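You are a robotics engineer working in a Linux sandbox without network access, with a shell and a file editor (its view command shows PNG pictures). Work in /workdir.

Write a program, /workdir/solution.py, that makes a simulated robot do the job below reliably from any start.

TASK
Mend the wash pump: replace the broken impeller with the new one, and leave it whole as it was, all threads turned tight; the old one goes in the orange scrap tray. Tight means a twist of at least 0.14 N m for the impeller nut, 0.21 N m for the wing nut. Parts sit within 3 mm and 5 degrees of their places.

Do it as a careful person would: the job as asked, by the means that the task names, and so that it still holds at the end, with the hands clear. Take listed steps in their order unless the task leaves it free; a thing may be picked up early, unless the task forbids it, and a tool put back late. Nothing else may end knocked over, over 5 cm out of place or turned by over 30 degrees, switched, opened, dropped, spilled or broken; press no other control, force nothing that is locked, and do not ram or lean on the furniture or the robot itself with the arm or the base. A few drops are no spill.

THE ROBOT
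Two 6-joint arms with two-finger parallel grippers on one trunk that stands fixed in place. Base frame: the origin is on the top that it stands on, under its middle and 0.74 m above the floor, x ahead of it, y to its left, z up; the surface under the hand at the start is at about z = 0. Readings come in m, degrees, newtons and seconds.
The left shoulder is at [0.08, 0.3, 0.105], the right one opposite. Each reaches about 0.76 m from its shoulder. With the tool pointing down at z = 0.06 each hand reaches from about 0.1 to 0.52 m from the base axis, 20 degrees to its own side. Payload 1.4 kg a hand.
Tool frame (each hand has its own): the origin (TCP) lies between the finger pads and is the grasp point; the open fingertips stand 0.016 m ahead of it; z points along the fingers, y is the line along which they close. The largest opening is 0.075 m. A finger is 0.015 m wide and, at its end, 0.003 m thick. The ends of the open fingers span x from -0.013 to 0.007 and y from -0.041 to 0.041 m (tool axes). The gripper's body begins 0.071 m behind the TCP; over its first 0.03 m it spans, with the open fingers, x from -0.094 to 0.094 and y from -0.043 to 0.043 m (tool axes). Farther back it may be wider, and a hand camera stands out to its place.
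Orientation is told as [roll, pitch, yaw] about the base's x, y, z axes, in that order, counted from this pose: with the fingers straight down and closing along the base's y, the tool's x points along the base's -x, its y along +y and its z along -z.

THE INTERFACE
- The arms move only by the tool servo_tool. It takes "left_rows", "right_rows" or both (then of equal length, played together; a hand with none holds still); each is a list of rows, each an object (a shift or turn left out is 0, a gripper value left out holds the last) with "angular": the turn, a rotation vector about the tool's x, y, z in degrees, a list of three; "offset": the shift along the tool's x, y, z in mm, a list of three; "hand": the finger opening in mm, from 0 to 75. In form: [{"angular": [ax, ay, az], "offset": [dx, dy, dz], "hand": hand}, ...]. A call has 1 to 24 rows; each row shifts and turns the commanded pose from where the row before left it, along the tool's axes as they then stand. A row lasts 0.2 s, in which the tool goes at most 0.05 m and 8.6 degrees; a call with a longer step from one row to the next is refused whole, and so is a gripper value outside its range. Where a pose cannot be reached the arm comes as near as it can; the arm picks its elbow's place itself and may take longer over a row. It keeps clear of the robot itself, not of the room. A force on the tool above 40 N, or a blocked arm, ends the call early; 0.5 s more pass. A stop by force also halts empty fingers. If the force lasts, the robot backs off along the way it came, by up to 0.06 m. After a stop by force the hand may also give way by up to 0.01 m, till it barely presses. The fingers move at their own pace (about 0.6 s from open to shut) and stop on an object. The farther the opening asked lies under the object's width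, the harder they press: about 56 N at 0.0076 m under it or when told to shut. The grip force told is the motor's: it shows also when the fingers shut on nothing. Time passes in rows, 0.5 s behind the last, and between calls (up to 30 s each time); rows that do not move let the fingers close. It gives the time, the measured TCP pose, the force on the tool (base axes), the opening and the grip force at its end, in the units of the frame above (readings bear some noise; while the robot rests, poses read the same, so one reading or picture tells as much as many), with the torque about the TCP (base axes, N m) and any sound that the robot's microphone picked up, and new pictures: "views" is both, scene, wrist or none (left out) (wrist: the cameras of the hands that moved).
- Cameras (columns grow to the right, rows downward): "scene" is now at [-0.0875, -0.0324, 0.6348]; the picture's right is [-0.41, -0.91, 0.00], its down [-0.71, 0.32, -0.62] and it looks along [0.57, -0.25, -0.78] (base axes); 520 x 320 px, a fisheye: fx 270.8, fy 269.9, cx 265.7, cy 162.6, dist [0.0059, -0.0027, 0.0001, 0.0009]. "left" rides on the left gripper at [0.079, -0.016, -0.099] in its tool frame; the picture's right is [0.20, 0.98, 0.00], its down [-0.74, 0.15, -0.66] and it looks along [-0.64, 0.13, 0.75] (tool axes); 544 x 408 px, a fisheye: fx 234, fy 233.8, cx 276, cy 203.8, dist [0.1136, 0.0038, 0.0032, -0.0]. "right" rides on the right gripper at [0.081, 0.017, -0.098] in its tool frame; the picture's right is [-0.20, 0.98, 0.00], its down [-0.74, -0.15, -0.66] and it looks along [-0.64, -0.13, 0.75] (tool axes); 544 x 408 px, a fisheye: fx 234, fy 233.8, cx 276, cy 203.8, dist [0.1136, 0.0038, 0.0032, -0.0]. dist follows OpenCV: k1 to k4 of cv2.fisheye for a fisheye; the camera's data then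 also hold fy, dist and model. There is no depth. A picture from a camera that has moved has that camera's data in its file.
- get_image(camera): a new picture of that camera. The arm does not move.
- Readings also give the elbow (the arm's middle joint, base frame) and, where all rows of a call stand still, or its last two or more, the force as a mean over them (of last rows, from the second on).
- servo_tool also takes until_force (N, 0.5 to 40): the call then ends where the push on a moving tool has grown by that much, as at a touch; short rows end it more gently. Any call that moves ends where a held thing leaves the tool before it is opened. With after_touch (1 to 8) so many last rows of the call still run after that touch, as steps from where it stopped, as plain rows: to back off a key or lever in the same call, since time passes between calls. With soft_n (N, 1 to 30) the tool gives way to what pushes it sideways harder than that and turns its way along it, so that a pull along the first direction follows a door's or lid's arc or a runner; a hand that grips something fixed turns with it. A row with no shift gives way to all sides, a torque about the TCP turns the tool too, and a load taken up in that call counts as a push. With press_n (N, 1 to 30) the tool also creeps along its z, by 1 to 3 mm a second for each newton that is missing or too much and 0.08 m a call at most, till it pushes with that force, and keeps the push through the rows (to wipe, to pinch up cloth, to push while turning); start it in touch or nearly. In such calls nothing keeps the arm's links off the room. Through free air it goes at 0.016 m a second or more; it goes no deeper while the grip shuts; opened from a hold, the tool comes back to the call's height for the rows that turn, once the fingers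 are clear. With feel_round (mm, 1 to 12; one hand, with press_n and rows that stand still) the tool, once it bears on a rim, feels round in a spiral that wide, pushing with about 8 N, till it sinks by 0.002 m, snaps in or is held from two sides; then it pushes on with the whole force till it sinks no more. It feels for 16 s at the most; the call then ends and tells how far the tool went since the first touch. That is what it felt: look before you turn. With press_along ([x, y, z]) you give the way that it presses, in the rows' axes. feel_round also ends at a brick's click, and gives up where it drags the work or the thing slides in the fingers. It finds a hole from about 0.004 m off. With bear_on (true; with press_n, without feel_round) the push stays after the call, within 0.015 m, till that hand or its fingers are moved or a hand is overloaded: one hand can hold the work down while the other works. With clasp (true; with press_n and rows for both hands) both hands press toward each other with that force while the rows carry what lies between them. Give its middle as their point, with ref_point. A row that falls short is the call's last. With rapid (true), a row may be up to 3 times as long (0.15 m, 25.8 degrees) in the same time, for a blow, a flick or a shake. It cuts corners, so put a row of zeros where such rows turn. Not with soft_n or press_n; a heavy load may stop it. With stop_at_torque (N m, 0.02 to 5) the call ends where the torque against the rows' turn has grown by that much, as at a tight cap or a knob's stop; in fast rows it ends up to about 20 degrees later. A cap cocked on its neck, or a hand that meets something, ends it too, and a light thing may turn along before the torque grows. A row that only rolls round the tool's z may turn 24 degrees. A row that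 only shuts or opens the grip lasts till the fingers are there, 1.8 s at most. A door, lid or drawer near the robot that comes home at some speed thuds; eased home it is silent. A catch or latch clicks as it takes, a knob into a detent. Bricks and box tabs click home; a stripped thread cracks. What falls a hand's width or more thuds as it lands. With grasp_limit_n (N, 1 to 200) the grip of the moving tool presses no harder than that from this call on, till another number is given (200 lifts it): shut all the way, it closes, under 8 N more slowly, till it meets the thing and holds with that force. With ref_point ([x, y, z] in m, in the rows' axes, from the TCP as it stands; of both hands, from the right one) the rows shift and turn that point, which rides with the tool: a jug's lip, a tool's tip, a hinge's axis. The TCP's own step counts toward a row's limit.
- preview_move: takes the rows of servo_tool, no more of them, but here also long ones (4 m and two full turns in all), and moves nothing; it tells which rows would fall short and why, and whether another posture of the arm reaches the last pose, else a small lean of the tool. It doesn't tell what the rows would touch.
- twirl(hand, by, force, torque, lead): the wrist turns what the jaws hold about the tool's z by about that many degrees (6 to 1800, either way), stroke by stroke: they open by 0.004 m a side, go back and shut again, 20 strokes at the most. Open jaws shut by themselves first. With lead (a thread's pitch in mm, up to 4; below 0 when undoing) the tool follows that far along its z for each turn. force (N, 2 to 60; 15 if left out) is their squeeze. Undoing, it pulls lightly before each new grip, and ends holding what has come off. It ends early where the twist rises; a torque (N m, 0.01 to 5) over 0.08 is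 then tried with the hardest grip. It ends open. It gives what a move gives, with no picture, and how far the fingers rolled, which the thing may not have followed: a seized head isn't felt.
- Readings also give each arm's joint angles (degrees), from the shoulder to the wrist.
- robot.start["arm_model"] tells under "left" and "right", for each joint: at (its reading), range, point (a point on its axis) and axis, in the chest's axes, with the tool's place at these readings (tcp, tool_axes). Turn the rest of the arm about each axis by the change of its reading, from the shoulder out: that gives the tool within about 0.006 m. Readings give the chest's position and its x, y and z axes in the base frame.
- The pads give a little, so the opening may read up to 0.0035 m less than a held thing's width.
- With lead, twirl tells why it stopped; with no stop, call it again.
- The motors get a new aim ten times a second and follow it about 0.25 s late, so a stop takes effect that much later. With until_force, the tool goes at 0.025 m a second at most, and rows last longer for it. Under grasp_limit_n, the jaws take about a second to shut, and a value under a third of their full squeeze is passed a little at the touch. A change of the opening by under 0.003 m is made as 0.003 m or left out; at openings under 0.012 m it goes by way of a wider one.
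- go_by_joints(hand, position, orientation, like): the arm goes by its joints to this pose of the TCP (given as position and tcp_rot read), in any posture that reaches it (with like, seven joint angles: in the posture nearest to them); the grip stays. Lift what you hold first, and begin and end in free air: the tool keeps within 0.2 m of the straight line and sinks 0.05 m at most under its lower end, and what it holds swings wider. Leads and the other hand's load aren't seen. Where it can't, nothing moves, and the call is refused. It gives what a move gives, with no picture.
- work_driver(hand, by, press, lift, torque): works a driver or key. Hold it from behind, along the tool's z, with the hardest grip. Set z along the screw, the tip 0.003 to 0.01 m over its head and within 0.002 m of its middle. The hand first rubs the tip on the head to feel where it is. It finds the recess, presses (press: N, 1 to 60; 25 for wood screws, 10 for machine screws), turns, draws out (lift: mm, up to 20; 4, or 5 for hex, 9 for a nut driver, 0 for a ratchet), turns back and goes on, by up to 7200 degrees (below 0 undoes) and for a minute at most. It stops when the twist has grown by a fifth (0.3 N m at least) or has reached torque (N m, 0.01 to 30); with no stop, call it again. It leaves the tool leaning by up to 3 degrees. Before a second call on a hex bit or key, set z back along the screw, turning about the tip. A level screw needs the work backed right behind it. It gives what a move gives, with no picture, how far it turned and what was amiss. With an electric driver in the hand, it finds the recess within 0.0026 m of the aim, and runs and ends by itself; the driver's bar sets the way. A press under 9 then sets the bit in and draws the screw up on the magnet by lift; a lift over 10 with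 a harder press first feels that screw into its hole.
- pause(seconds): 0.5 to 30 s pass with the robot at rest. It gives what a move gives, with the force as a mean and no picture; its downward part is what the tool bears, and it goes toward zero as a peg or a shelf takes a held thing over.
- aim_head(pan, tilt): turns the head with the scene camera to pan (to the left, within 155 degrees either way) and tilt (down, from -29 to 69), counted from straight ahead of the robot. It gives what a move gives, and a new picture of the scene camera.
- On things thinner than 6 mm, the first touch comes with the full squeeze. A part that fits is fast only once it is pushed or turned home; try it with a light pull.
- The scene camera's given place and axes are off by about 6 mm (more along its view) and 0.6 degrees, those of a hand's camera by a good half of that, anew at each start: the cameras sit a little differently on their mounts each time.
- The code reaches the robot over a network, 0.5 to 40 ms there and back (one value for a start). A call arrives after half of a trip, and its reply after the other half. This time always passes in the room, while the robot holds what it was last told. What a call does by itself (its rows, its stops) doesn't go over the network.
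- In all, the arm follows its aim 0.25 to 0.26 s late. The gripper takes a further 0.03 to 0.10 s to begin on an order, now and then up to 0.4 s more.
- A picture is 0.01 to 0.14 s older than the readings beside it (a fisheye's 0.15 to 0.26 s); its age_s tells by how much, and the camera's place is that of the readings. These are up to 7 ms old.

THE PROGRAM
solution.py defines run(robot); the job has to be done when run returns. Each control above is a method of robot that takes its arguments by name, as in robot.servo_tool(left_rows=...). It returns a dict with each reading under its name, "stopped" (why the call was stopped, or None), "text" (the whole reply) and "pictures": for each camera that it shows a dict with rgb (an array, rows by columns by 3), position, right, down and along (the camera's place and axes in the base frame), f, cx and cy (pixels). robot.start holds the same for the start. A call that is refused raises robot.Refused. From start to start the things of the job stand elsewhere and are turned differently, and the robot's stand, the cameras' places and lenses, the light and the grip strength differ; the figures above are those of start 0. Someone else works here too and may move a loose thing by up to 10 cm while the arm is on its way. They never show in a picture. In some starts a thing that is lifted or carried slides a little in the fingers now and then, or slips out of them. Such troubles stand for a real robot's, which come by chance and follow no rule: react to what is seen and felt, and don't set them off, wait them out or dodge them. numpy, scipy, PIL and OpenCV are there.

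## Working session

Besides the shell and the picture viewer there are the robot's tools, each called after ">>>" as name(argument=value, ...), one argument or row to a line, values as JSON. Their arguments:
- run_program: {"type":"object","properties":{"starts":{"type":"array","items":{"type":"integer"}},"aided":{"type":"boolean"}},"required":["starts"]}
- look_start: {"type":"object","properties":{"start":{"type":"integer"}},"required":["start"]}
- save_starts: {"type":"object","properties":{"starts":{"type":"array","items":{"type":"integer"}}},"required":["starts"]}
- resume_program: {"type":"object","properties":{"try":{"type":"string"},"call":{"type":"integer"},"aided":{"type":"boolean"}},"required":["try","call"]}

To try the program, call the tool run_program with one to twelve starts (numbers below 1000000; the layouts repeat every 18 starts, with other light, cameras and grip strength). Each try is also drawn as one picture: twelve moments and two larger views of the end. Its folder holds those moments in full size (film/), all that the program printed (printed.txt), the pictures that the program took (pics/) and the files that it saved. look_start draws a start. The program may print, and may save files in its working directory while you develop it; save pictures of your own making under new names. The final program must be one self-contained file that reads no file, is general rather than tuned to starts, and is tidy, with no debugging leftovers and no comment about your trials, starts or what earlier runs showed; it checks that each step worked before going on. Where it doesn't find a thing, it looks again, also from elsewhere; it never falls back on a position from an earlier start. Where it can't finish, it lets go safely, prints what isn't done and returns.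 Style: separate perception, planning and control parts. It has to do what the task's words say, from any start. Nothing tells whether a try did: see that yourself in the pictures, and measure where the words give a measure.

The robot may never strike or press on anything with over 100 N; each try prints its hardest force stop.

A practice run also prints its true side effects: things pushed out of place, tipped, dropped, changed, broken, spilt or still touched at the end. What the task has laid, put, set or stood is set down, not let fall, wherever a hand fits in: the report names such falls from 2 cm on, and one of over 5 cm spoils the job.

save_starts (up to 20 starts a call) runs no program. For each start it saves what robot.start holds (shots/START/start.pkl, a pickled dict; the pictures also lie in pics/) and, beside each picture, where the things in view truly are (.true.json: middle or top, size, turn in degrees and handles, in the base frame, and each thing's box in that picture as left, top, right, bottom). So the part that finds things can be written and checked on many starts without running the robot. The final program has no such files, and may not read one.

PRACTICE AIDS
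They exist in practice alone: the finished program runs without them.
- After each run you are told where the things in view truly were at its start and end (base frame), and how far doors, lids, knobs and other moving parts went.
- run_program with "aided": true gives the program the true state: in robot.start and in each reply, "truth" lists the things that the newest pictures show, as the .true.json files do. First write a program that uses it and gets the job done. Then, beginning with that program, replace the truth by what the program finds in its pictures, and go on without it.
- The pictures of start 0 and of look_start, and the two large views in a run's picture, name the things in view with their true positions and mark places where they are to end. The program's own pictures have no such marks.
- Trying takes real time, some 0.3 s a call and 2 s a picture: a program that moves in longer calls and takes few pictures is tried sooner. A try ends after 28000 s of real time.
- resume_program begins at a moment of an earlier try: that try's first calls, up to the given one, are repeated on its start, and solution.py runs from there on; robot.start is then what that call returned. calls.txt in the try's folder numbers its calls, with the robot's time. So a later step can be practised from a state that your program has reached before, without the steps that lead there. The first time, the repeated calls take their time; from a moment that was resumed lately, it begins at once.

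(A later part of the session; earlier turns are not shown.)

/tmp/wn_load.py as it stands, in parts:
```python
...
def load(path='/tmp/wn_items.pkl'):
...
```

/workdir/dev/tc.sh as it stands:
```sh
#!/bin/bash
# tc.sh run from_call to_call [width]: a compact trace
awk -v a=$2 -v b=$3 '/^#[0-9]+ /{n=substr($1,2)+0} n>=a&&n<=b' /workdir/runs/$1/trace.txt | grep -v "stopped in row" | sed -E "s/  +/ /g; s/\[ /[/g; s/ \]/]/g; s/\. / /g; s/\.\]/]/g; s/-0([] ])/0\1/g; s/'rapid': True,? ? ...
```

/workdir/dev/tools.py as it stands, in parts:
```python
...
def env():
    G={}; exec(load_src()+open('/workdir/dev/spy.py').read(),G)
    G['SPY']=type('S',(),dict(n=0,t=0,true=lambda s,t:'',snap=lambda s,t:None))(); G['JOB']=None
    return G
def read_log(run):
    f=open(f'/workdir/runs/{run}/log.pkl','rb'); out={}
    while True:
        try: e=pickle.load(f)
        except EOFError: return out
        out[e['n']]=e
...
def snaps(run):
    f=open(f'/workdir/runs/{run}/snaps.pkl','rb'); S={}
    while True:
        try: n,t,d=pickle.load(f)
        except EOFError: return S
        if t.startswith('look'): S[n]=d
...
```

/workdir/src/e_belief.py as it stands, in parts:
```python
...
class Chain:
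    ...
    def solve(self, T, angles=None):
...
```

```bash
cd /workdir && cat dev/tools.py; ls runs/014_start32 runs/014_start32/film; head -c 1500 runs/014_start32/calls.txt
```

```text
import os,sys,pickle,glob,json
def load_src(names=None):
    code=''.join(open(f).read() for f in sorted(glob.glob('/workdir/src/*.py')) if names is None or os.path.basename(f)[0] in names)
    return code
def draw(view,pts,S=2,col=(0,0,255),im=None,gamma=0.75):
    import cv2,numpy as np
    if im is None: im=cv2.resize((255*(view.rgb[...,::-1]/255)**gamma).astype(np.uint8),None,fx=S,fy=S,interpolation=cv2.INTER_CUBIC)
    for u in view.project(pts):
        if np.abs(u).max()<2000: cv2.circle(im,tuple(int(a) for a in np.round(((u+.5)*S-.5)*16)),12,col,-1,cv2.LINE_AA,4)
    return im
def tile(ims,cols,out):
    import cv2,numpy as np
    h=max(i.shape[0] for i in ims); w=max(i.shape[1] for i in ims); rows=(len(ims)+cols-1)//cols
    M=np.zeros((rows*h,cols*w,3),np.uint8)
    for k,i in enumerate(ims): M[(k//cols)*h:(k//cols)*h+i.shape[0],(k%cols)*w:(k%cols)*w+i.shape[1]]=i
    cv2.imwrite(out,M)
def bundle(G,build,dims,free,items,reaches=(4,3,2,1.5,1.5),verbose=True):
    """items: list of dict(view,T,cov,screen,[arg]); refines dims[free] and poses"""
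    import numpy as np
    nudge,carry,inverse,step_of=G['nudge'],G['carry'],G['inverse'],G['step_of']
    d0=dict(dims)
    for it in items: it.setdefault('T0',it['T'])
    for reach in reaches:
        H=np.eye(len(free))*0.02; g=np.array([d0[k]-dims[k] for k in free])*0.02; sup=[]
        cache={}
        def shapes(arg):
            if repr(arg) not in cache:
                a=() if arg is None else (arg,)
                cache[repr(arg)]=[build(dims,*a)]+[build({**dims,k:dims[k]+0.01},*a) for k in free]
            return cache[repr(arg)]
        for it in items:
            sh=shapes(it.get('arg')); v=it['view']
            F=G['Fitter'](v,sh[0],it.get('screen') or G['Shape'](),it['T0'],it['cov']); fit=F.refine(it['T'],(reach,reach)); it['T']=T=fit.T; it['fit']=fit; it['F']=F; sup.append(fit.support)
            eye=inverse(T)[:3,3]; E=sh[0].edges_from(eye)
            ok=v.shows(carry(T,E[:,:3]),F.screen)&~sh[0].hides(E[:,:3],eye)
            if ok.sum()<8: continue
            px,n=F.lay(E[ok],T); off,cl=F.search(px,n,E[ok][:,6],reach); w=cl/(1+(off/(reach/2.5))**2)**2/.36
            A=np.einsum('nij,ni->nj',F.rates(E[ok],T),n)
            B=np.array([((v.project(carry(T,s.edges_from(eye)[ok][:,:3]))-px)*n).sum(1)/0.01 for s in sh[1:]]).T
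            AA=A.T@(A*w[:,None])+F.prior; AB=A.T@(B*w[:,None]); a=A.T@(w*off)-F.prior@step_of(inverse(it['T0'])@T)
            H+=B.T@(B*w[:,None])-AB.T@np.linalg.solve(AA,AB); g+=B.T@(w*off)-AB.T@np.linalg.solve(AA,a)
        s=np.linalg.solve(H,g)
        for k,x in zip(free,s): dims[k]+=float(np.clip(x,-3,3))
        if verbose: print(round(np.mean(sup),3),{k:round(dims[k],2) for k in free})
    if verbose: print('sd',dict(zip(free,np.sqrt(np.diag(np.linalg.inv(H))).round(2).tolist())))
    return dims

def offline(run,files,upto=10**6,quiet=True,patch=None):
    """replays a try through sources + dev files; returns the globals"""
    import io,contextlib
    G={}; exec(load_src()+''.join(open('/workdir/'+f).read() for f in files),G); G['REPLAY']=(run,upto); G['OFFLINE']=True
    if patch: patch(G)
    class Stub:
        class Refused(Exception): pass
    try:
        with contextlib.redirect_stdout(io.StringIO() if quiet else sys.stdout): G['run'](Stub())
    except AttributeError as e:
        if 'Stub' not in str(e): raise
    return G

def env():
    G={}; exec(load_src()+open('/workdir/dev/spy.py').read(),G)
    G['SPY']=type('S',(),dict(n=0,t=0,true=lambda s,t:'',snap=lambda s,t:None))(); G['JOB']=None
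    return G
def read_log(run):
    f=open(f'/workdir/runs/{run}/log.pkl','rb'); out={}
    while True:
        try: e=pickle.load(f)
        except EOFError: return out
        out[e['n']]=e
def picture(run,n,log=None):
    import cv2
    log=log or read_log(run); cam,p=list(log[n]['r']['pictures'].items())[0]
    ns=[k for k in sorted(log) if log[k]['name'] in ('get_image','aim_head')]
    files=sorted(glob.glob(f'/workdir/runs/{run}/pics/*.png'),key=lambda f:int(os.path.basename(f).split('_')[0]))
    f=files[len(files)-len(ns)+ns.index(n)]; assert cam in f,(f,cam)
    return cam,dict(p,rgb=cv2.imread(f)[...,::-1].copy())
def at_look(G,run,n,log=None):
    """the job and the view at a look"""
    job=G['thaw'](G['load_snap'](run,n,'look'),None); cam,p=picture(run,n,log)
    if cam=='scene': return job,None,G['View'](p,job.lookout.head.camera,G['Shape']())
    h=[h for h in job.arms.hands if h.side==cam][0]
    return job,h,G['View'](p,h.camera,G['Shape']().add(G['gripper_screen'](round(float(h.opening))),G['inverse'](h.camera.T)))
def snaps(run):
    f=open(f'/workdir/runs/{run}/snaps.pkl','rb'); S={}
    while True:
        try: n,t,d=pickle.load(f)
        except EOFError: return S
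        if t.startswith('look'): S[n]=d
def crop(v,centre,half,S,pts=None,text='',gamma=0.6,col=(0,0,255)):
    import cv2,numpy as np
    c=np.clip(np.round(v.project(centre)).astype(int),half,v.size-half); x0,y0=c-half
    im=cv2.resize((255*(v.rgb[y0:y0+2*half,x0:x0+2*half,::-1]/255)**gamma).astype(np.uint8),None,fx=S,fy=S,interpolation=cv2.INTER_CUBIC)
    if pts is not None:
        for u in v.project(pts): cv2.circle(im,tuple(int(a) for a in np.round(((u-[x0,y0]+.5)*S-.5)*16)),20,col,-1,cv2.LINE_AA,4)
    cv2.putText(im,text,(3,14),0,.45,(0,255,255),1); return im
runs/014_start32:
calls.txt
film
film.png
log.pkl
pics
printed.txt
snaps.pkl
solution.py
trace.txt

runs/014_start32/film:
00_0s.png
01_29s.png
02_49s.png
03_75s.png
04_100s.png
05_128s.png
06_156s.png
07_198s.png
08_248s.png
09_310s.png
10_365s.png
11_430s.png
1 4.0 s servo_tool
2 7.9 s servo_tool
3 9.2 s aim_head
4 21.2 s servo_tool
5 22.3 s servo_tool
6 22.3 s get_image
7 23.7 s servo_tool
8 23.7 s get_image
9 25.3 s servo_tool
10 25.3 s get_image
11 28.9 s servo_tool
12 28.9 s get_image
13 33.0 s servo_tool
14 33.0 s get_image
15 36.9 s servo_tool
16 36.9 s get_image
17 40.7 s servo_tool
18 40.7 s get_image
19 44.0 s servo_tool
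20 44.0 s get_image
21 49.4 s servo_tool
22 52.3 s servo_tool
23 53.4 s servo_tool
24 53.4 s get_image
25 54.8 s servo_tool
26 54.8 s get_image
27 56.4 s servo_tool
28 56.4 s get_image
29 59.9 s servo_tool
30 59.9 s get_image
31 64.3 s servo_tool
32 64.3 s get_image
33 68.2 s servo_tool
34 68.2 s get_image
35 72.1 s servo_tool
36 72.1 s get_image
37 75.1 s servo_tool
38 75.1 s get_image
39 77.7 s servo_tool
40 77.7 s get_image
41 80.3 s servo_tool
42 80.3 s get_image
43 81.7 s servo_tool
44 82.9 s servo_tool
45 84.0 s servo_tool
46 85.3 s servo_tool
47 87.0 s servo_tool
48 90.0 s servo_tool
49 90.0 s get_image
50 91.4 s servo_tool
51 94.1 s servo_tool
52 96.8 s servo_tool
53 99.6 s servo_tool
54 102.3 s servo_tool
55 105.1 s servo_tool
56 106.6 s servo_tool
57 107.9 s servo_tool
58 109.4 s servo_tool
59 110.8 s servo_tool
60 112.5 s servo_tool
61 118.0 s servo_tool
62 118.7 s servo_tool
63 124.1 s servo_tool
64 124.1 s get_image
65 128.3 s servo_tool
66 128.3 s get_image
67 134.6 s servo_tool
68 134.7 s get_image
69 138.4 s servo_tool
70 138.4 s get_image
71 141.8 s servo_tool
72 141.8 s get_image
73 147.
```

```bash
cd /workdir && cat > /tmp/lagj.py <<'E'
import sys; sys.path.insert(0,'/workdir/dev')
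from tools import *
import numpy as np, re
from scipy.spatial.transform import Rotation
G=env(); np.set_printoptions(precision=1,suppress=True,linewidth=200)
run=sys.argv[1]; a,b=int(sys.argv[2]),int(sys.argv[3])
log=read_log(run); st=log[0]['r']
print({s:np.array(st['arm_model'][s]['range']).tolist() for s in ('left','right')})
chest=G['pose'](np.array(st['chest position'])*1000,G['squared'](np.array(st['chest axes'],float).T))
ch={s:G['Chain'](st['arm_model'][s],chest) for s in ('left','right')}
def rd(r,s): return G['pose'](np.array(r[s+'_position'])*1000,Rotation.from_euler('xyz',r[s+'_tcp_rot'],degrees=True).as_matrix()@G['TOOL_DOWN'])
cmd={s:rd(st,s) for s in ch}
for n in sorted(log):
    e=log[n]
    if e['name']=='servo_tool':
        s='left' if 'left_rows' in e['kw'] else 'right'
        for r in e['kw'][s+'_rows']: cmd[s]=cmd[s]@G['nudge'](np.r_[r.get('offset',[0,0,0]),r.get('angular',[0,0,0])])
        R=rd(e['r'],s)
        if e['r']['stopped']: cmd[s]=R
        q=ch[s].solve(R); qc=ch[s].solve(cmd[s],q)
        if a<=n<=b: print(n,s[0],'q',q,'cmd-q',qc-q,'raw',np.array(e['r'][s+'_joint angles']),'T',np.array(e['r'][s+'_wrist_torque'])*100, e['r']['stopped'] or '')
E
python3 /tmp/lagj.py 014_start32 1 62
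```

```text
{'left': [[-148.0, 173.0], [-88.0, 118.0], [0.0, 0.0], [2.0, 175.0], [-88.0, 88.0], [2.0, 178.0], [-118.0, 118.0]], 'right': [[-148.0, 173.0], [-88.0, 118.0], [0.0, 0.0], [2.0, 175.0], [-88.0, 88.0], [2.0, 178.0], [-118.0, 118.0]]}
1 l q [-55.2   3.8  85.7  85.5  90.   -0.3] cmd-q [ 0.2 -0.1  0.6 -0.6  0.   0.3] raw [-55.2   3.8   0.   85.7  85.6  90.   -0.3] T [-2.  2. -1.] 
2 r q [-55.    3.   87.4  81.6  90.1  -0.3] cmd-q [ 0.   0.7 -1.1  3.3 -0.1  0.3] raw [-55.1   3.    0.   87.4  81.6  90.   -0.3] T [-13. -13.   1.] 
4 l q [ 0.1  0.5 91.1 84.9 89.7  0.4] cmd-q [-0.1 -0.   0.   0.1  0.3 -0.4] raw [ 0.1  0.5  0.  91.  85.  89.7  0.4] T [3. 0. 2.] 
5 l q [ 0.1  0.5 91.1 84.9 89.7  0.4] cmd-q [-0.1 -0.   0.   0.1  0.3 -0.4] raw [ 0.1  0.5  0.  90.9 85.  89.7  0.4] T [ 0.  3. -3.] 
7 l q [ 0.2  0.5 91.1 84.9 89.9  0.4] cmd-q [-0.2 -0.1 -0.   0.   0.1 -0.4] raw [ 0.3  0.4  0.  91.1 84.9 89.9  0.4] T [ 1. -4.  0.] 
9 l q [ 0.   0.5 91.1 84.9 89.8  0.3] cmd-q [-0.  -0.1 -0.   0.   0.2 -0.3] raw [ 0.1  0.5  0.  91.1 84.9 89.9  0.4] T [1. 1. 0.] 
11 l q [57.6 18.  67.4 84.6 89.6  0.1] cmd-q [ 0.2  0.8 -0.8  0.3  0.4 -0.1] raw [57.6 17.9  0.  67.5 84.5 89.7  0.1] T [-1.  3.  1.] 
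13 l q [ 63.4  16.7  73.5  84.6  88.9 -70.8] cmd-q [ 0.1  0.  -0.4  0.2 -0.2 -0.2] raw [ 63.4  16.7   0.   73.4  84.6  88.8 -70.8] T [6. 1. 1.] 
15 l q [56.8 21.9 67.6 84.9 88.8  2.3] cmd-q [-0.1 -0.1  0.3 -0.1 -0.   0. ] raw [56.8 21.9  0.  67.7 84.8 88.8  2.3] T [-2.  1. -3.] 
17 l q [49.2 16.8 72.9 84.9 88.5 74.9] cmd-q [ 0.1 -0.3  0.4 -0.1 -0.   0.2] raw [49.2 16.9  0.  72.9 84.9 88.6 75. ] T [-3. -4. -2.] 
19 l q [52.4 14.4 73.1 84.7 88.5 29.2] cmd-q [ 0.3  0.1 -0.2  0.1  0.  -0.3] raw [52.5 14.4  0.  73.1 84.7 88.6 29.2] T [ 1. -1.  2.] 
21 l q [-57.5   5.9  83.4  84.7  89.5  -0.1] cmd-q [ 0.3 -0.  -0.   0.2 -0.1  0.1] raw [-57.4   5.8   0.   83.4  84.7  89.5   0. ] T [1. 1. 1.] 
22 r q [ 0.5  0.5 91.3 81.9 89.9  1.1] cmd-q [-0.5 -0.1 -0.2  3.   0.1 -1.1] raw [ 0.5  0.5  0.  91.3 81.9 89.9  1.1] T [ -1. -20.  -3.] 
23 r q [ 0.5  0.5 91.3 81.9 89.9  1.1] cmd-q [-0.5 -0.1 -0.2  3.   0.1 -1.1] raw [ 0.5  0.5  0.  91.3 81.9 89.9  1.1] T [  0. -20.  -2.] 
25 r q [ 0.4  0.3 91.6 81.9 89.9  0.8] cmd-q [-0.4  0.1 -0.5  3.   0.1 -0.8] raw [ 0.4  0.3  0.  91.6 81.9 89.9  0.8] T [  0. -18.  -2.] 
27 r q [ 0.5  0.3 91.6 81.9 89.9  0.7] cmd-q [-0.5  0.1 -0.5  3.   0.1 -0.7] raw [ 0.5  0.3  0.  91.6 81.9 89.9  0.7] T [  2. -16.  -2.] 
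29 r q [56.2 18.7 66.9 80.5 90.   0.1] cmd-q [ 0.1 -0.2  0.2  4.3 -0.  -0.1] raw [56.2 18.6  0.  67.  80.4 90.1  0.1] T [ 25. -18.  -5.] 
31 r q [54.4 17.7 70.3 80.5 90.6 79.3] cmd-q [ 0.2 -0.2  0.2  1.9  0.2  0.6] raw [54.3 17.6  0.  70.5 80.4 90.6 79.4] T [ 12. -10.   4.] 
33 r q [61.7 23.6 64.3 80.5 91.9  7.5] cmd-q [ 0.  -0.2  0.2  1.6  0.2 -0.2] raw [61.7 23.5  0.  64.4 80.4 91.8  7.5] T [13. -3. -4.] 
35 r q [ 69.4  19.7  67.3  81.2  92.1 -64.8] cmd-q [ 0.  -0.6  0.7  1.3 -0.1 -0.2] raw [ 69.4  19.7   0.   67.3  81.3  92.1 -64.9] T [ 6. -3.  0.] 
37 r q [ 66.   19.3  65.3  81.4  92.1 -19.2] cmd-q [ 0.1 -0.3  0.4  3.4  0.1  0.5] raw [ 66.   19.2   0.   65.5  81.3  92.1 -19.3] T [ 22. -10.   2.] 
39 r q [ 59.6  32.   50.6  79.4  92.5 -47.3] cmd-q [-0.2 -0.1  0.7  5.6 -0.1 -0.2] raw [ 59.6  32.    0.   50.6  79.4  92.5 -47.3] T [ 39. -21.   2.] 
41 r q [ 59.6  31.3  60.3  78.2  92.3 -47.6] cmd-q [-0.1  0.  -0.3  0.2 -0.3 -0.1] raw [ 59.6  31.2   0.   60.4  78.2  92.3 -47.6] T [-2.  0.  1.] 
43 r q [ 59.5  31.3  60.4  78.   92.3 -47.9] cmd-q [-0.1 -0.2  0.6 -0.5 -0.3 -0.1] raw [ 59.5  31.3   0.   60.5  77.9  92.3 -47.9] T [ 2.  2. -3.] 
44 r q [ 59.1  31.1  61.6  76.8  92.1 -47.9] cmd-q [ 0.1 -0.2 -0.2  0.2 -0.2 -0.2] raw [ 59.1  31.    0.   61.8  76.7  92.2 -48. ] T [ 1. -1.  3.] 
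45 r q [ 59.4  31.   61.2  77.1  92.2 -48.1] cmd-q [ 0.1  0.1 -0.5  0.7 -0.2 -0.1] raw [ 59.4  31.    0.   61.2  77.1  92.1 -48.1] T [ 4. -3. -2.] 
46 r q [ 59.4  31.6  60.3  78.1  91.9 -48.1] cmd-q [ 0.1 -0.5  0.4 -0.4  0.   0. ] raw [ 59.4  31.5   0.   60.4  78.1  91.9 -48.2] T [  7. -26.   6.] 
47 r q [ 60.7  26.2  68.4  75.6  92.  -76.3] cmd-q [ 0.2 -0.6  0.4 -0.4  0.2 -0.6] raw [ 60.7  26.3   0.   68.3  75.7  92.  -76.3] T [ 18. -34.  -2.] 
48 r q [47.3 24.  71.2 71.8 96.4 89.2] cmd-q [ 0.3 -0.3  0.6  2.4 -4.4  0.6] raw [47.3 24.   0.  71.2 71.8 96.4 89.2] T [11. -2. 20.] 
50 r q [48.  23.7 72.7 73.8 90.7 89.2] cmd-q [-0.1 -0.5  0.5  0.1 -0.7  0.3] raw [48.  23.7  0.  72.7 73.7 90.7 89.2] T [-2. -6.  1.] 
51 r q [ 61.   26.2  68.3  72.6  94.2 -77.6] cmd-q [ 0.1 -0.6  0.7  2.4 -2.3  0.5] raw [ 60.9  26.2   0.   68.3  72.6  94.2 -77.7] T [-15.  27.  -2.] 
52 r q [48.  24.3 71.6 72.3 91.2 89.4] cmd-q [-0.2 -0.6  0.5  1.7  0.7  0.3] raw [48.  24.3  0.  71.5 72.4 91.2 89.4] T [ 5. -1.  5.] 
53 r q [ 60.5  26.   68.8  71.   96.9 -77.7] cmd-q [ 0.5 -0.3  0.2  4.  -4.8  0.5] raw [ 60.5  25.9   0.   68.9  71.   96.9 -77.7] T [  0.  -2. -10.] 
54 r q [48.1 23.8 72.  70.3 91.7 89.6] cmd-q [-0.2 -0.1  0.2  3.7  0.2  0.1] raw [48.1 23.8  0.  72.  70.3 91.7 89.5] T [ 6. -2.  9.] 
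55 r q [ 60.5  26.1  68.7  69.1  95.4 -77.8] cmd-q [ 0.5 -0.5  0.6  5.7 -3.3  0.6] raw [ 60.5  26.    0.   68.8  69.   95.4 -77.8] T [ 13.   5. -14.] 
56 r q [ 59.2  31.1  60.7  75.2  95.4 -50.3] cmd-q [ 0.4  0.1  0.2  2.4 -3.4  1.6] raw [ 59.3  31.    0.   60.8  75.2  95.5 -50.2] T [ 4. -6.  2.] 
57 r q [ 59.3  31.5  60.   76.1  95.  -49.7] cmd-q [ 0.3 -0.3  0.9  1.5 -2.9  1.1] raw [ 59.3  31.4   0.   60.1  76.   95.  -49.7] T [ 2. -9. -1.] 
58 r q [ 59.3  30.9  60.8  75.1  95.3 -49.5] cmd-q [ 0.3  0.2  0.1  2.6 -3.3  0.8] raw [ 59.3  30.9   0.   60.8  75.   95.3 -49.5] T [-4. 16. -8.] 
59 r q [ 59.2  31.   60.4  73.9  96.4 -50. ] cmd-q [ 0.4  0.1  0.5  3.7 -4.3  1.4] raw [ 59.2  31.1   0.   60.4  74.   96.4 -50. ] T [-8. 20. -8.] 
60 r q [ 59.8  31.4  48.8  79.7  93.1 -48.9] cmd-q [-0.  -0.6  0.9  6.2 -0.5  0.5] raw [ 59.7  31.3   0.   49.   79.6  93.1 -49. ] T [ 40. -28.   2.] 
61 r q [-60.6   3.1  87.8  80.8  92.8  -4.9] cmd-q [-0.3 -0.  -0.4  0.2 -0.1  0.1] raw [-60.6   3.1   0.   87.7  80.8  92.8  -4.9] T [0. 3. 5.] 
62 r q [-60.5   3.1  87.8  80.8  92.8  -4.9] cmd-q [-0.3 -0.  -0.4  0.2 -0.1  0.1] raw [-60.6   3.1   0.   87.7  80.8  92.8  -4.9] T [-2.  1.  3.] 
```

```bash
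cd /workdir && cat > /tmp/bias.py <<'E'
import sys; sys.path.insert(0,'/workdir/dev')
from tools import *
import numpy as np, re
G=env(); np.set_printoptions(precision=1,suppress=True,linewidth=200)
for run in sorted(os.listdir('/workdir/runs')):
    if not os.path.exists(f'/workdir/runs/{run}/snaps.pkl') or run<'012': continue
    try:
        S=snaps(run); log=read_log(run)
        n=min([k for k in S if k>=38] or [max(S)])
        job=G['thaw'](S[n],None)
        print(run,n,*[f"{h.side[0]} {h.tool.errors[:6]} q4start {log[0]['r'][h.side+'_joint angles'][4]}" for h in job.arms.hands])
    except Exception as e: print(run,'x',repr(e)[:80])
E
python3 /tmp/bias.py; dev/tc.sh 014_start32 44 56 330
```

```text
012_start18 38 l [-0.6 -0.1 -0.4 -1.1 -0.9 -0.7] q4start 82.7 r [-0.  -0.6  0.2  2.7  0.9 -3.1] q4start 82.0
012_start19 38 l [-0.3 -0.1 -0.4 -3.1 -1.3 -2.2] q4start 82.9 r [-0.2 -0.3 -0.3 -1.2 -1.1  0.2] q4start 82.6
012_start23 38 l [-0.4 -0.3 -0.2 -1.3 -1.6  4.8] q4start 82.7 r [ 0.2 -0.5 -0.1  2.3  0.1 -0.8] q4start 82.1
012_start24 38 l [-0.6 -0.5 -0.1  2.7 -2.9  2.2] q4start 80.3 r [ 0.1 -0.5  0.   2.6 -0.5  0.3] q4start 82.1
012_start30 39 l [ 0.  -0.3  0.   3.2  0.2  2. ] q4start 78.5 r [ 0.2 -0.7 -0.2  0.6 -1.  -2. ] q4start 82.2
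012_start33 38 l [-0.1  0.   0.1  2.8 -0.3  1.7] q4start 78.6 r [ 0.1 -0.8 -0.2  1.9 -1.  -1.2] q4start 82.1
013_start18 38 l [-0.4 -0.3 -0.3 -1.  -0.7 -0.5] q4start 82.7 r [ 0.1 -0.6  0.1  2.6  1.  -2.9] q4start 82.0
013_start19 38 l [-0.2 -0.2 -0.4 -3.  -1.3 -2.2] q4start 82.9 r [-0.4 -0.3 -0.1 -1.4 -1.1  0.1] q4start 82.6
013_start23 38 l [-0.2 -0.5 -0.2 -1.  -1.4  5. ] q4start 82.7 r [ 0.3 -0.6  0.1  2.3  0.1 -0.8] q4start 82.1
014_start20 38 l [-0.1 -0.6 -0.1  3.4 -1.  -0.3] q4start 80.1 r [ 0.2 -0.2  0.3  4.4 -0.6  1.5] q4start 81.8
014_start21 38 l [ 0.1 -0.3 -0.4 -4.2  0.3  1. ] q4start 83.0 r [ 0.6 -0.2 -0.5 -1.   2.2  4.1] q4start 82.5
014_start22 38 l [-0.3 -0.3 -0.2  1.5 -1.4  1.7] q4start 81.6 r [-0.2 -0.3 -0.3  2.  -0.5  5. ] q4start 82.1
014_start25 38 l [ 0.2 -0.8 -0.3 -1.1  1.9 -3.3] q4start 82.5 r [ 0.4 -0.8  0.   1.5  1.5  2.4] q4start 82.1
014_start31 38 l [-0.1 -0.   0.  -0.4 -0.7  1.8] q4start 83.4 r [-0.1 -0.7  0.1  2.4  1.6 -1.6] q4start 82.0
014_start32 38 l [ 0.2 -0.7 -0.1  3.   0.7 -2. ] q4start 79.3 r [ 0.1 -0.3  0.8  9.3 -2.9 -1.5] q4start 77.1
014_start34 38 l [-0.4 -0.5  0.   2.7 -0.1  0.3] q4start 79.6 r [-0.2 -0.4 -0.1 -0.7 -1.3 -1.7] q4start 82.3
014_start36 38 l [-0.1  0.1  0.  -1.7 -0.9  0.7] q4start 82.8 r [ 0.6 -0.9  0.   3.   1.1 -2.7] q4start 82.0

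#44 r 3r p[322.1 2.4 126.7] yaw -251.4 lean 0.0 lag[-1.4 0.7 3] trim[0.1 -0.1 -1.1 0.2 0.1 0] F[1.5 3.5 1.2] T[0.01 -0.01 0.03] o 42.0 g 0
#45 r 3r p[321.2 3.7 129.6] yaw -251.1 lean 0.4 lag[-0.4 -0.6 -0.2] trim[-1.3 0.6 1.9 0.2 0.1 0.3] F[0.7 1.5 0] T[0.04 -0.03 -0.02] o 42.0 g 0
#46 r 3r [10.4] p[320 3.5 129.7] yaw -250.9 lean 0.4 lag[0.9 -0.4 0.2] trim[-1.3 0.6 1.9 0.2 0.1 0.3] F[-0.8 -2.4 -0.2] T[0.07 -0.26 0.06] o 13.3 g 24
#47 r 5r [0.0] p[321.2 2.3 129.7] yaw -221.5 lean 0.5 lag[-0.1 0.7 0.8] trim[0 0 1.9 0 0 0] F[-1.8 -3.9 -6.1] T[0.18 -0.34 -0.02] o 12.9 g 51 twist 90.0 unwound 0.085 | true [320 0 110] yaw -62.0 tilt 0 offseat [0 0 0]
#48 r 11r [42.0] p[340.4 1.9 129.7] yaw -40.4 lean 5.3 lag[-19.6 1.1 -2.4] trim[0 0 1.9 0 0 0] F[5.8 -4.2 0.5] T[0.11 -0.02 0.2] o 41.8 g 0
 see@49 motor ok 0.68 n230 d[-2.9 1.7 -0.2 0.1 0.1 0.1] /0.69 at [260 3 8.1] yaw 0.8 tilt 0.0 | true [260 0 8] yaw -90.0 tilt 0
#50 r 3r p[316.4 5.6 129.7] yaw -40.2 lean 1.2 lag[3.5 -1.6 0.3] trim[-6 0.6 0.9 0.9 1.5 0.4] F[0.2 -0.3 -0.9] T[-0.02 -0.06 0.01] o 42.0 g 0
#51 r 10r [0.0] p[332.3 12.1 132.1] yaw -220.3 lean 3.3 lag[-12.8 -7.3 -4.2] trim[0 0 0.9 0 0 0] F[7.5 3.4 0.6] T[-0.15 0.27 -0.02] o 13.1 g 51 twist 90.1 unwound 0.585 | true [333 10 112] yaw 120.0 tilt 1 offseat [-1.76 -0.06 2]
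#52 r 10r [42.0] p[323.7 12.8 130.4] yaw -40.2 lean 1.8 lag[-3.5 -9 -1.5] trim[0 0 0.9 0 0 0] F[1.8 4.3 0.9] T[0.05 -0.01 0.05] o 42.4 g 1
#53 r 10r [10.4] p[343.6 10.3 133.7] yaw -220.6 lean 6.1 lag[-23 -5.3 -6.2] trim[0 0 0.3 0 0 0] F[10.3 2 -0.2] T[0 -0.02 -0.1] o 12.9 g 23 twist 90.0 unwound 1.085 | true [339 13 113] yaw -61.0 tilt 1 offseat [-0.77 0.83 3]
#54 r 10r [42.0] p[329.3 17.1 131.5] yaw -40.3 lean 3.8 lag[-9 -13.2 -3.7] trim[0 0 0.3 0 0 0] F[2.9 4.6 0.4] T[0.06 -0.02 0.09] o 42.2 g 0
#55 r 10r [10.4] p[344.2 20.1 132.7] yaw -220.6 lean 6.7 lag[-23.6 -15.1 -6.1] trim[0 0 -1.1 0 0 0] F[9 4.3 -0.1] T[0.13 0.05 -0.14] o 28.1 g 51 twist 90.0 unwound 1.585 | true [340 23 113] yaw 72.0 tilt 1 offseat [-0.97 0.13 3]
#56 r 4r [42.0] p[337.1 7.2 132.8] yaw -249.4 lean 4.4 lag[-16.8 -2.8 -4.1] trim[0 0 -1.1 0 0 0] F[3.7 -3.2 -2.1] T[0.04 -0.06 0.02] o 41.8 g 0
```

```bash
cd /workdir && cat > /tmp/st.py <<'E'
import sys; sys.path.insert(0,'/workdir/dev')
from tools import *
import numpy as np, re
np.set_printoptions(precision=1,suppress=True,linewidth=200)
for f in sorted(glob.glob('/workdir/shots/*/start.pkl'),key=lambda f:int(f.split('/')[-2])):
    r=pickle.load(open(f,'rb'))
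    print(f.split('/')[-2],*[f"{s[0]} {np.array(r[s+'_position'])*1000} {np.array(r[s+'_joint angles'])[[0,1,3,4,5,6]]} T{np.array(r[s+'_wrist_torque'])[1]}" for s in ('left','right')])
for run in sorted(os.listdir('/workdir/runs')):
    if not os.path.exists(f'/workdir/runs/{run}/snaps.pkl') or run<'014': continue
    r=read_log(run)[0]['r']
    print(run,*[f"{s[0]} {np.array(r[s+'_position'])*1000} {np.array(r[s+'_joint angles'])[[0,1,3,4,5,6]]} T{np.array(r[s+'_wrist_torque'])[1]}" for s in ('left','right')])
E
python3 /tmp/st.py
```

```text
0 l [396.9 297.3 132.4] [ 0.2 24.8 72.6 82.7 89.6  0.5] T0.0 r [ 399.  -298.2  131.1] [ 0.2 24.8 72.8 82.  89.9  0.5] T-0.01
1 l [397.4 297.8 133. ] [ 0.2 24.9 72.3 82.9 89.8  0.5] T-0.02 r [ 396.7 -297.5  131.4] [ 0.2 24.8 72.8 82.6 89.7  0.5] T0.01
2 l [398.7 297.4 122.3] [ 0.3 24.6 75.  80.  89.8  0.5] T0.02 r [ 399.7 -297.1  130.8] [ 0.3 24.9 72.9 81.9 89.7  0.5] T0.01
3 l [396.9 297.1 133.3] [ 0.3 24.9 72.3 83.  89.7  0.6] T0.0 r [ 396.7 -298.   131.5] [ 0.2 24.8 72.8 82.6 89.7 -0.3] T0.03
4 l [398.3 297.7 129.4] [ 0.2 24.7 73.4 81.6 89.6  0.4] T0.03 r [ 398.9 -297.9  130.9] [ 0.2 24.8 72.8 82.  89.7 -0.3] T0.01
5 l [397.2 297.3 132. ] [ 0.2 24.9 72.6 82.7 89.7  0.5] T0.02 r [ 399.1 -297.4  131. ] [ 0.2 24.8 72.8 82.  89.8  0.5] T-0.02
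6 l [399.3 297.  123.9] [ 0.3 24.6 74.7 80.3 89.6  0.4] T0.01 r [ 398.9 -297.3  131.1] [ 0.3 24.8 72.8 82.  89.7  0.5] T0.01
7 l [397.7 297.9 132. ] [ 0.2 24.9 72.6 82.5 89.9  0.6] T0.0 r [ 398.8 -297.5  131.1] [ 0.2 24.8 72.8 82.1 89.6  0.4] T0.0
8 l [399.8 297.3 112.3] [ 0.3 24.5 77.5 77.5 89.7  0.5] T-0.03 r [ 398.7 -297.4  131.1] [ 0.2 24.8 72.8 82.1 89.7  0.4] T-0.01
9 l [398.8 297.6 131.8] [ 0.2 24.8 72.7 82.1 89.7  0.5] T0.0 r [ 397.6 -297.4  131. ] [ 0.2 24.9 72.8 82.3 89.7  0.5] T-0.01
10 l [399.4 297.3 117.8] [ 0.2 24.6 76.1 78.9 89.7  0.5] T-0.03 r [ 398.7 -297.3  130.9] [ 0.2 24.8 72.8 82.1 89.7  0.5] T-0.01
11 l [398.8 297.2 131.7] [ 0.2 24.8 72.6 82.2 89.6  0.4] T-0.01 r [ 398.  -297.2  131.1] [ 0.2 24.9 72.8 82.3 89.7  0.2] T0.0
12 l [400.1 297.3 116.5] [ 0.3 24.6 76.3 78.5 89.7  0.5] T-0.01 r [ 398.5 -297.3  131. ] [ 0.3 24.9 72.8 82.2 89.8  0.6] T-0.05
13 l [398.5 297.2 135.9] [ 0.2 25.1 71.4 83.4 89.7  0.4] T0.01 r [ 399.  -297.6  130.9] [ 0.2 24.8 72.8 82.  89.7  0.5] T0.01
14 l [399.2 297.4 119.5] [ 0.3 24.6 75.8 79.3 89.7  0.5] T-0.03 r [ 419.9 -297.3  128.4] [ 0.2 24.8 72.8 77.1 89.7  0.5] T-0.03
15 l [400.  297.4 117.4] [ 0.3 24.6 76.2 78.7 89.7  0.5] T0.04 r [ 398.5 -297.6  131. ] [ 0.2 24.8 72.9 82.1 89.7  0.5] T-0.02
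16 l [399.3 297.2 121.5] [ 0.2 24.7 75.2 79.8 89.7  0.5] T0.04 r [ 398.  -297.7  131.1] [ 0.2 24.9 72.8 82.3 89.8  0.5] T-0.02
17 l [398.7 297.6 124. ] [ 0.2 24.7 74.6 80.5 89.8  0.5] T0.03 r [ 398.  -297.2  131.1] [ 0.3 24.8 72.8 82.3 89.7  0.5] T0.01
014_start20 l [399.1 297.6 122.4] [ 0.3 24.7 74.9 80.1 89.8  0.5] T-0.01 r [ 399.7 -297.6  130.4] [ 0.3 24.9 72.9 81.8 89.7  0.4] T0.02
014_start21 l [397.1 297.  133.5] [ 0.3 24.9 72.3 83.  89.7  0.5] T0.01 r [ 396.7 -298.3  131.3] [ 0.2 24.8 72.8 82.5 89.7 -0.3] T-0.02
014_start22 l [398.4 297.7 129.4] [ 0.2 24.7 73.4 81.6 89.6  0.4] T0.0 r [ 398.9 -298.   130.9] [ 0.2 24.9 72.8 82.1 89.7 -0.4] T0.02
014_start25 l [397.7 298.1 131.8] [ 0.2 24.8 72.6 82.5 89.8  0.5] T0.04 r [ 398.9 -297.1  130.9] [ 0.2 24.8 72.8 82.1 89.6  0.4] T-0.01
014_start31 l [398.5 297.4 135.8] [ 0.2 25.1 71.4 83.4 89.7  0.4] T-0.02 r [ 399.  -297.7  130.9] [ 0.2 24.8 72.8 82.  89.7  0.5] T0.01
014_start32 l [398.8 297.1 119.5] [ 0.2 24.6 75.8 79.3 89.7  0.5] T0.0 r [ 419.7 -297.4  128.5] [ 0.2 24.8 72.8 77.1 89.7  0.5] T-0.03
014_start34 l [399.5 297.5 121.8] [ 0.2 24.5 75.3 79.6 89.7  0.5] T-0.02 r [ 397.8 -297.7  131.2] [ 0.2 24.8 72.8 82.3 89.8  0.5] T0.03
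014_start36 l [396.9 297.3 132.3] [ 0.2 24.9 72.6 82.8 89.7  0.5] T-0.03 r [ 399.4 -298.1  131.1] [ 0.2 24.8 72.8 82.  89.9  0.5] T0.04
```

```bash
cd /workdir && cat > /tmp/lagj2.py <<'E'
import sys; sys.path.insert(0,'/workdir/dev')
from tools import *
import numpy as np, re
from scipy.spatial.transform import Rotation
G=env(); np.set_printoptions(precision=1,suppress=True,linewidth=200)
def table(run):
    log=read_log(run); st=log[0]['r']
    chest=G['pose'](np.array(st['chest position'])*1000,G['squared'](np.array(st['chest axes'],float).T))
    ch={s:G['Chain'](st['arm_model'][s],chest) for s in ('left','right')}
    def rd(r,s): return G['pose'](np.array(r[s+'_position'])*1000,Rotation.from_euler('xyz',r[s+'_tcp_rot'],degrees=True).as_matrix()@G['TOOL_DOWN'])
    cmd={s:rd(st,s) for s in ch}; out=[]
    for n in sorted(log):
        e=log[n]
        if e['name']=='go_by_joints':
            s=e['kw']['hand']; cmd[s]=G['pose'](np.array(e['kw']['position'])*1000,Rotation.from_euler('xyz',e['kw']['orientation'],degrees=True).as_matrix()@G['TOOL_DOWN'])
        if e['name']=='servo_tool':
            s='left' if 'left_rows' in e['kw'] else 'right'; qs=[]
            for r in e['kw'][s+'_rows']:
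                cmd[s]=cmd[s]@G['nudge'](np.r_[r.get('offset',[0,0,0]),r.get('angular',[0,0,0])])
                if FULL: qs.append(ch[s].solve(cmd[s])[3])
            R=rd(e['r'],s)
            if e['r']['stopped']: cmd[s]=R
            q=ch[s].solve(R); qc=ch[s].solve(cmd[s],q)
            out.append((n,s,q,qc,np.array(qs),e['r']))
    return out
if __name__=='__main__':
    FULL=True
    for n,s,q,qc,qs,r in table('014_start32'):
        if 46<n<56: print(n,qs)
    FULL=False
    for run in sorted(os.listdir('/workdir/runs')):
        if not os.path.exists(f'/workdir/runs/{run}/snaps.pkl') or run<'012': continue
        t=table(run)
        for side in ('left','right'):
            d=np.array([(qc[3],qc[3]-q[3]) for n,s,q,qc,qs,r in t if s==side and n<40 and qc[3]>84])
            print(run,side[0],d[:,1].round(1),end='   ')
        print()
E
python3 /tmp/lagj2.py
```

```text
47 [77.7 77.  76.1 75.1 75.1]
48 [75.1 77.3 79.4 80.8 81.1 80.2 78.4 76.3 74.2 74.2 74.2]
50 [73.9 73.9 73.9]
51 [73.9 76.  78.2 80.  80.9 80.6 79.2 77.2 75.  75. ]
52 [75.  77.2 79.3 80.7 81.  80.1 78.3 76.1 74.1 74.1]
53 [74.1 76.  78.1 80.  80.9 80.6 79.2 77.2 75.  75. ]
54 [75.  77.2 79.2 80.7 81.  80.1 78.2 76.1 74.  74. ]
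55 [74.  75.7 77.9 79.7 80.6 80.3 78.9 76.9 74.8 74.8]
012_start18 l [ 0.2  0.2  0.2  0.2  0.3 -0.1  0.1  0.2  0.2 -0.1]   012_start18 r [-0.1  0.2  0.2  0.1  0.1 -0.1 -0.1  0.1 -0.  -0. ]   
012_start19 l [ 0.1  0.3  0.3  0.2  0.1  0.1  0.4  0.2 -0.1  0.1  0.3]   012_start19 r [ 0.3  0.1  0.1  0.1  0.1 -0.  -0.3 -0.3 -0.2 -0.2 -0.2]   
012_start23 l [ 0.1  0.1  0.1  0.2  0.2 -0.3 -0.  -0.4 -0.  -0.   0.1]   012_start23 r [ 0.1 -0.1 -0.1 -0.1 -0.  -0.1 -0.2 -0.1 -0.3 -0.2 -0.1]   
012_start24 l [ 0.3  0.3  0.3  0.4  0.3 -0.3 -0.   0.2  0.1 -0.  -0.1]   012_start24 r [ 0.4  0.3  0.3  0.2  0.2  0.4 -0.3 -0.1 -0.5 -0.2 -0.3]   
012_start30 l [-0.1 -0.1 -0.1 -0.1 -0.1 -0.9 -0.   0.1 -0.4  0.1  0.1]   012_start30 r [-0.   0.   0.   0.1  0.   0.   0.  -0.2 -0.  -0.2]   
012_start33 l [-0.  -0.2 -0.2 -0.2 -0.3  0.3 -0.2  0.1 -0.1  0.  -0.5]   012_start33 r [ 0.   0.1  0.1  0.1  0.1 -0.6  0.2  0.2  0.2  0.3 -0.1]   
013_start18 l [ 0.1  0.2  0.2  0.2  0.2 -0.  -0.4 -0.4  0.1 -0.1]   013_start18 r [-0.   0.1  0.1  0.1  0.1  0.2 -0.  -0.1 -0.1  0. ]   
013_start19 l [ 0.2  0.1  0.   0.   0.   0.3 -0.1  0.2 -0.1 -0.2  0.2]   013_start19 r [ 0.2 -0.   0.   0.   0.  -0.1  0.  -0.3 -0.2 -0.1  0.1]   
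013_start23 l [ 0.2  0.1  0.1  0.1  0.1 -0.   0.1 -0.1  0.4  0.1  0.2]   013_start23 r [-0.2 -0.1 -0.1 -0.1 -0.1  0.  -0.   0.   0.   0.1  0.3]   
014_start20 l [ 0.   0.   0.   0.   0.  -0.1 -0.  -0.2 -0.2 -0.2 -0.1]   014_start20 r [-0.   0.   0.  -0.  -0.1 -0.1 -0.1 -0.  -0.3 -0.3 -0.3]   
014_start21 l [-0.2 -0.2 -0.2 -0.2 -0.2 -0.1 -0.  -0.3 -0.3  0.   0.1]   014_start21 r [-0.3  0.1  0.1  0.1  0.1 -0.  -0.3 -0.2  0.2 -0.1  0.6]   
014_start22 l [-0.1 -0.1 -0.1 -0.  -0.   0.3 -0.4  0.  -0.3 -0.1 -0.3]   014_start22 r [ 0.3  0.1  0.1  0.1  0.1 -0.1 -0.1 -0.3 -0.1 -0.1  0. ]   
014_start25 l [-0.1  0.3  0.3  0.3  0.3 -0.   0.1 -0.2  0.1  0.1  0.3]   014_start25 r [-0.1  0.2  0.2  0.1  0.1 -0.3 -0.3  0.1  0.2 -0.2  0.2]   
014_start31 l [ 0.2 -0.3 -0.3 -0.2 -0.2 -0.2  0.1 -0.1  0.   0.   0. ]   014_start31 r [ 0.1  0.4  0.4  0.3  0.3  0.  -0.1  0.  -0.1 -0.2 -0.4]   
014_start32 l [-0.6  0.1  0.1  0.   0.   0.3  0.2 -0.1 -0.1  0.1  0.2]   014_start32 r [3.3 3.  3.  3.  3.  4.3 3.4 5.6]   
014_start34 l [-0.   0.1  0.1  0.1  0.   0.2 -0.2 -0.1 -0.1 -0.   0.2]   014_start34 r [ 0.1 -0.  -0.  -0.  -0.  -0.1  0.1 -0.   0.  -0.3 -0. ]   
014_start36 l [-0.3  0.   0.   0.1  0.1 -0.1 -0.  -0.1 -0.  -0.1]   014_start36 r [ 0.   0.2  0.2  0.1  0.1 -0.1 -0.  -0.   0.1  0.4]   
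```

```bash
cd /workdir && dev/tc.sh 014_start32 22 40 300 | grep -A0 "see\|fingers\|search" | cut -c1-260; cat runs/014_start22/printed.txt | tail; grep -n "======\|TROUBLE" runs/014_start22/trace.txt
```

```text
 fingers@24 ok 0.91 n96 d[-0.4 1.1 0.8 0.5 0 0.1]
--
 fingers@26 ok 0.79 n96 d[0.1 0.1 0.3 0.1 0.1 0.2]
--
 fingers@28 ok 0.91 n96 d[-0.3 -0.1 0.4 0 0.1 0.1]
--
 see@30 motor ok 0.73 n293 d[6.8 59.6 16.2 7.8 -6 -2.2] /0.73 at [260.2 3.1 8.1] yaw 0.5 tilt 0.0 | true [260 0 8] yaw -90.0 tilt 0
--
 see@32 motor ok 0.73 n328 d[4.4 1.1 -0.5 0.7 -1.3 -0.1] /0.73 at [260.7 2.3 8.1] yaw 0.5 tilt 0.0 | true [260 0 8] yaw -90.0 tilt 0
--
 see@34 motor ok 0.79 n295 d[0 2 0.1 0.2 -0.2 0.1] /0.79 at [260.4 1.3 8.1] yaw 0.6 tilt 0.0 | true [260 0 8] yaw -90.0 tilt 0
--
 see@36 motor ok 0.71 n305 d[1.3 1.6 0.7 0 -0.4 0.1] /0.72 at [259.9 0.6 8.1] yaw 0.5 tilt 0.0 | true [260 0 8] yaw -90.0 tilt 0
--
 see@38 motor ok 0.76 n320 d[1 -0.8 0 0 0 -0.1] /0.77 at [260 1.1 8.1] yaw 0.6 tilt 0.0 | true [260 0 8] yaw -90.0 tilt 0
--
 see@40 motor ok 0.70 n312 d[-1.2 0.6 0.7 0.2 0.1 0.1] /0.71 at [259.8 2.1 8.1] yaw 0.7 tilt 0.0 | true [260 0 8] yaw -90.0 tilt 0
Trying to take off the housing: the housing cannot be brought to its place.
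Trying to take off the housing: the housing cannot be brought to its place.
Trying to take off the housing: the housing cannot be brought to its place.
Trying to take off the housing: the housing cannot be brought to its place.
Trying to set down the housing: the housing cannot be brought to its place.
Trying to set down the housing: the housing cannot be brought to its place.
Trying to set down the housing: the housing cannot be brought to its place.
Trying to set down the housing: the housing cannot be brought to its place.
Not done: take off the housing; take off the guide ring; take off the impeller nut; put the old impeller in the tray; fit the new impeller; fit the impeller nut; fit the guide ring; fit the housing; fit the wing nut; fit the wing nut; fit the wing nut; take the hands away.
t 441 calls 220 cpu 32
1:====== step 0 find the pump at call 0 t 0 cpu 0
7:====== step 1 learn how the hands are off at call 3 t 9 cpu 10
53:====== step 2 take off the wing nut at call 38 t 75 cpu 18
129:====== step 3 take off the wing nut at call 90 t 186 cpu 22
204:====== step 4 take off the wing nut at call 142 t 289 cpu 25
285:====== step 5 take off the housing at call 200 t 408 cpu 28
301:!!!!!! TROUBLE <run_path>.Trouble: the housing cannot be brought to its place
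303:!!!!!! TROUBLE <run_path>.Trouble: the housing cannot be brought to its place
305:!!!!!! TROUBLE <run_path>.Trouble: the housing cannot be brought to its place
307:!!!!!! TROUBLE <run_path>.Trouble: the housing cannot be brought to its place
309:====== step 5 set down the housing at call 215 t 430 cpu 30
310:!!!!!! TROUBLE <run_path>.Trouble: the housing cannot be brought to its place
312:!!!!!! TROUBLE <run_path>.Trouble: the housing cannot be brought to its place
314:!!!!!! TROUBLE <run_path>.Trouble: the housing cannot be brought to its place
316:!!!!!! TROUBLE <run_path>.Trouble: the housing cannot be brought to its place
318:====== step 5 take the hands away at call 219 t 436 cpu 31
320:====== end t 441 calls 220 cpu 32
```

```bash
cd /workdir && cat runs/014_start31/printed.txt | tail; grep -n "======\|TROUBLE\|plan " runs/014_start31/trace.txt | tail -32
```

```text
Trying to fit the guide ring: there is no clear way for the left arm.
Trying to fit the guide ring: there is no clear way for the left arm.
Trying to fit the guide ring: there is no clear way for the left arm.
Trying to fit the guide ring: there is no clear way for the left arm.
Not done: fit the guide ring; fit the housing; fit the wing nut; fit the wing nut; fit the wing nut; take the hands away.
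t 830 calls 441 cpu 46
1:====== step 0 find the pump at call 0 t 0 cpu 0
7:====== step 1 learn how the hands are off at call 3 t 8 cpu 11
53:====== step 2 take off the wing nut at call 38 t 75 cpu 19
54:   plan wing nut -> on_board: right yaw 73 pitch -0 0.1s
134:====== step 3 take off the wing nut at call 94 t 186 cpu 22
135:   plan wing nut -> on_board: right yaw 72 pitch -0 0.1s
214:====== step 4 take off the wing nut at call 150 t 299 cpu 26
215:   plan wing nut -> on_board: right yaw 72 pitch -0 0.1s
294:====== step 5 take off the housing at call 205 t 409 cpu 29
295:   plan housing -> on_board: right yaw 51 pitch 6 0.3s
320:====== step 6 take off the guide ring at call 224 t 438 cpu 31
321:   plan guide ring -> on_board: left yaw -165 pitch -0 0.3s
348:====== step 7 take off the impeller nut at call 249 t 484 cpu 33
349:   plan impeller nut -> on_board: right yaw -54 pitch -0 0.1s
424:====== step 8 put the old impeller in the tray at call 302 t 596 cpu 36
425:   plan old impeller -> in_tray: right yaw 6 pitch -0 0.1s
453:====== step 9 fit the new impeller at call 322 t 624 cpu 38
454:   plan new impeller -> on_pump: right yaw -40 pitch -0 0.1s
493:====== step 10 fit the impeller nut at call 346 t 652 cpu 40
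494:   plan impeller nut -> on_pump: right yaw -16 pitch -0 0.1s
598:====== step 11 fit the guide ring at call 413 t 784 cpu 44
599:   plan guide ring -> on_pump: left yaw -37 pitch -0 0.1s
615:!!!!!! TROUBLE <run_path>.Trouble: there is no clear way for the left arm
617:!!!!!! TROUBLE <run_path>.Trouble: there is no clear way for the left arm
619:!!!!!! TROUBLE <run_path>.Trouble: there is no clear way for the left arm
621:!!!!!! TROUBLE <run_path>.Trouble: there is no clear way for the left arm
623:====== step 11 set down the guide ring at call 431 t 816 cpu 45
635:====== step 11 take the hands away at call 439 t 825 cpu 46
637:====== end t 830 calls 441 cpu 46
```

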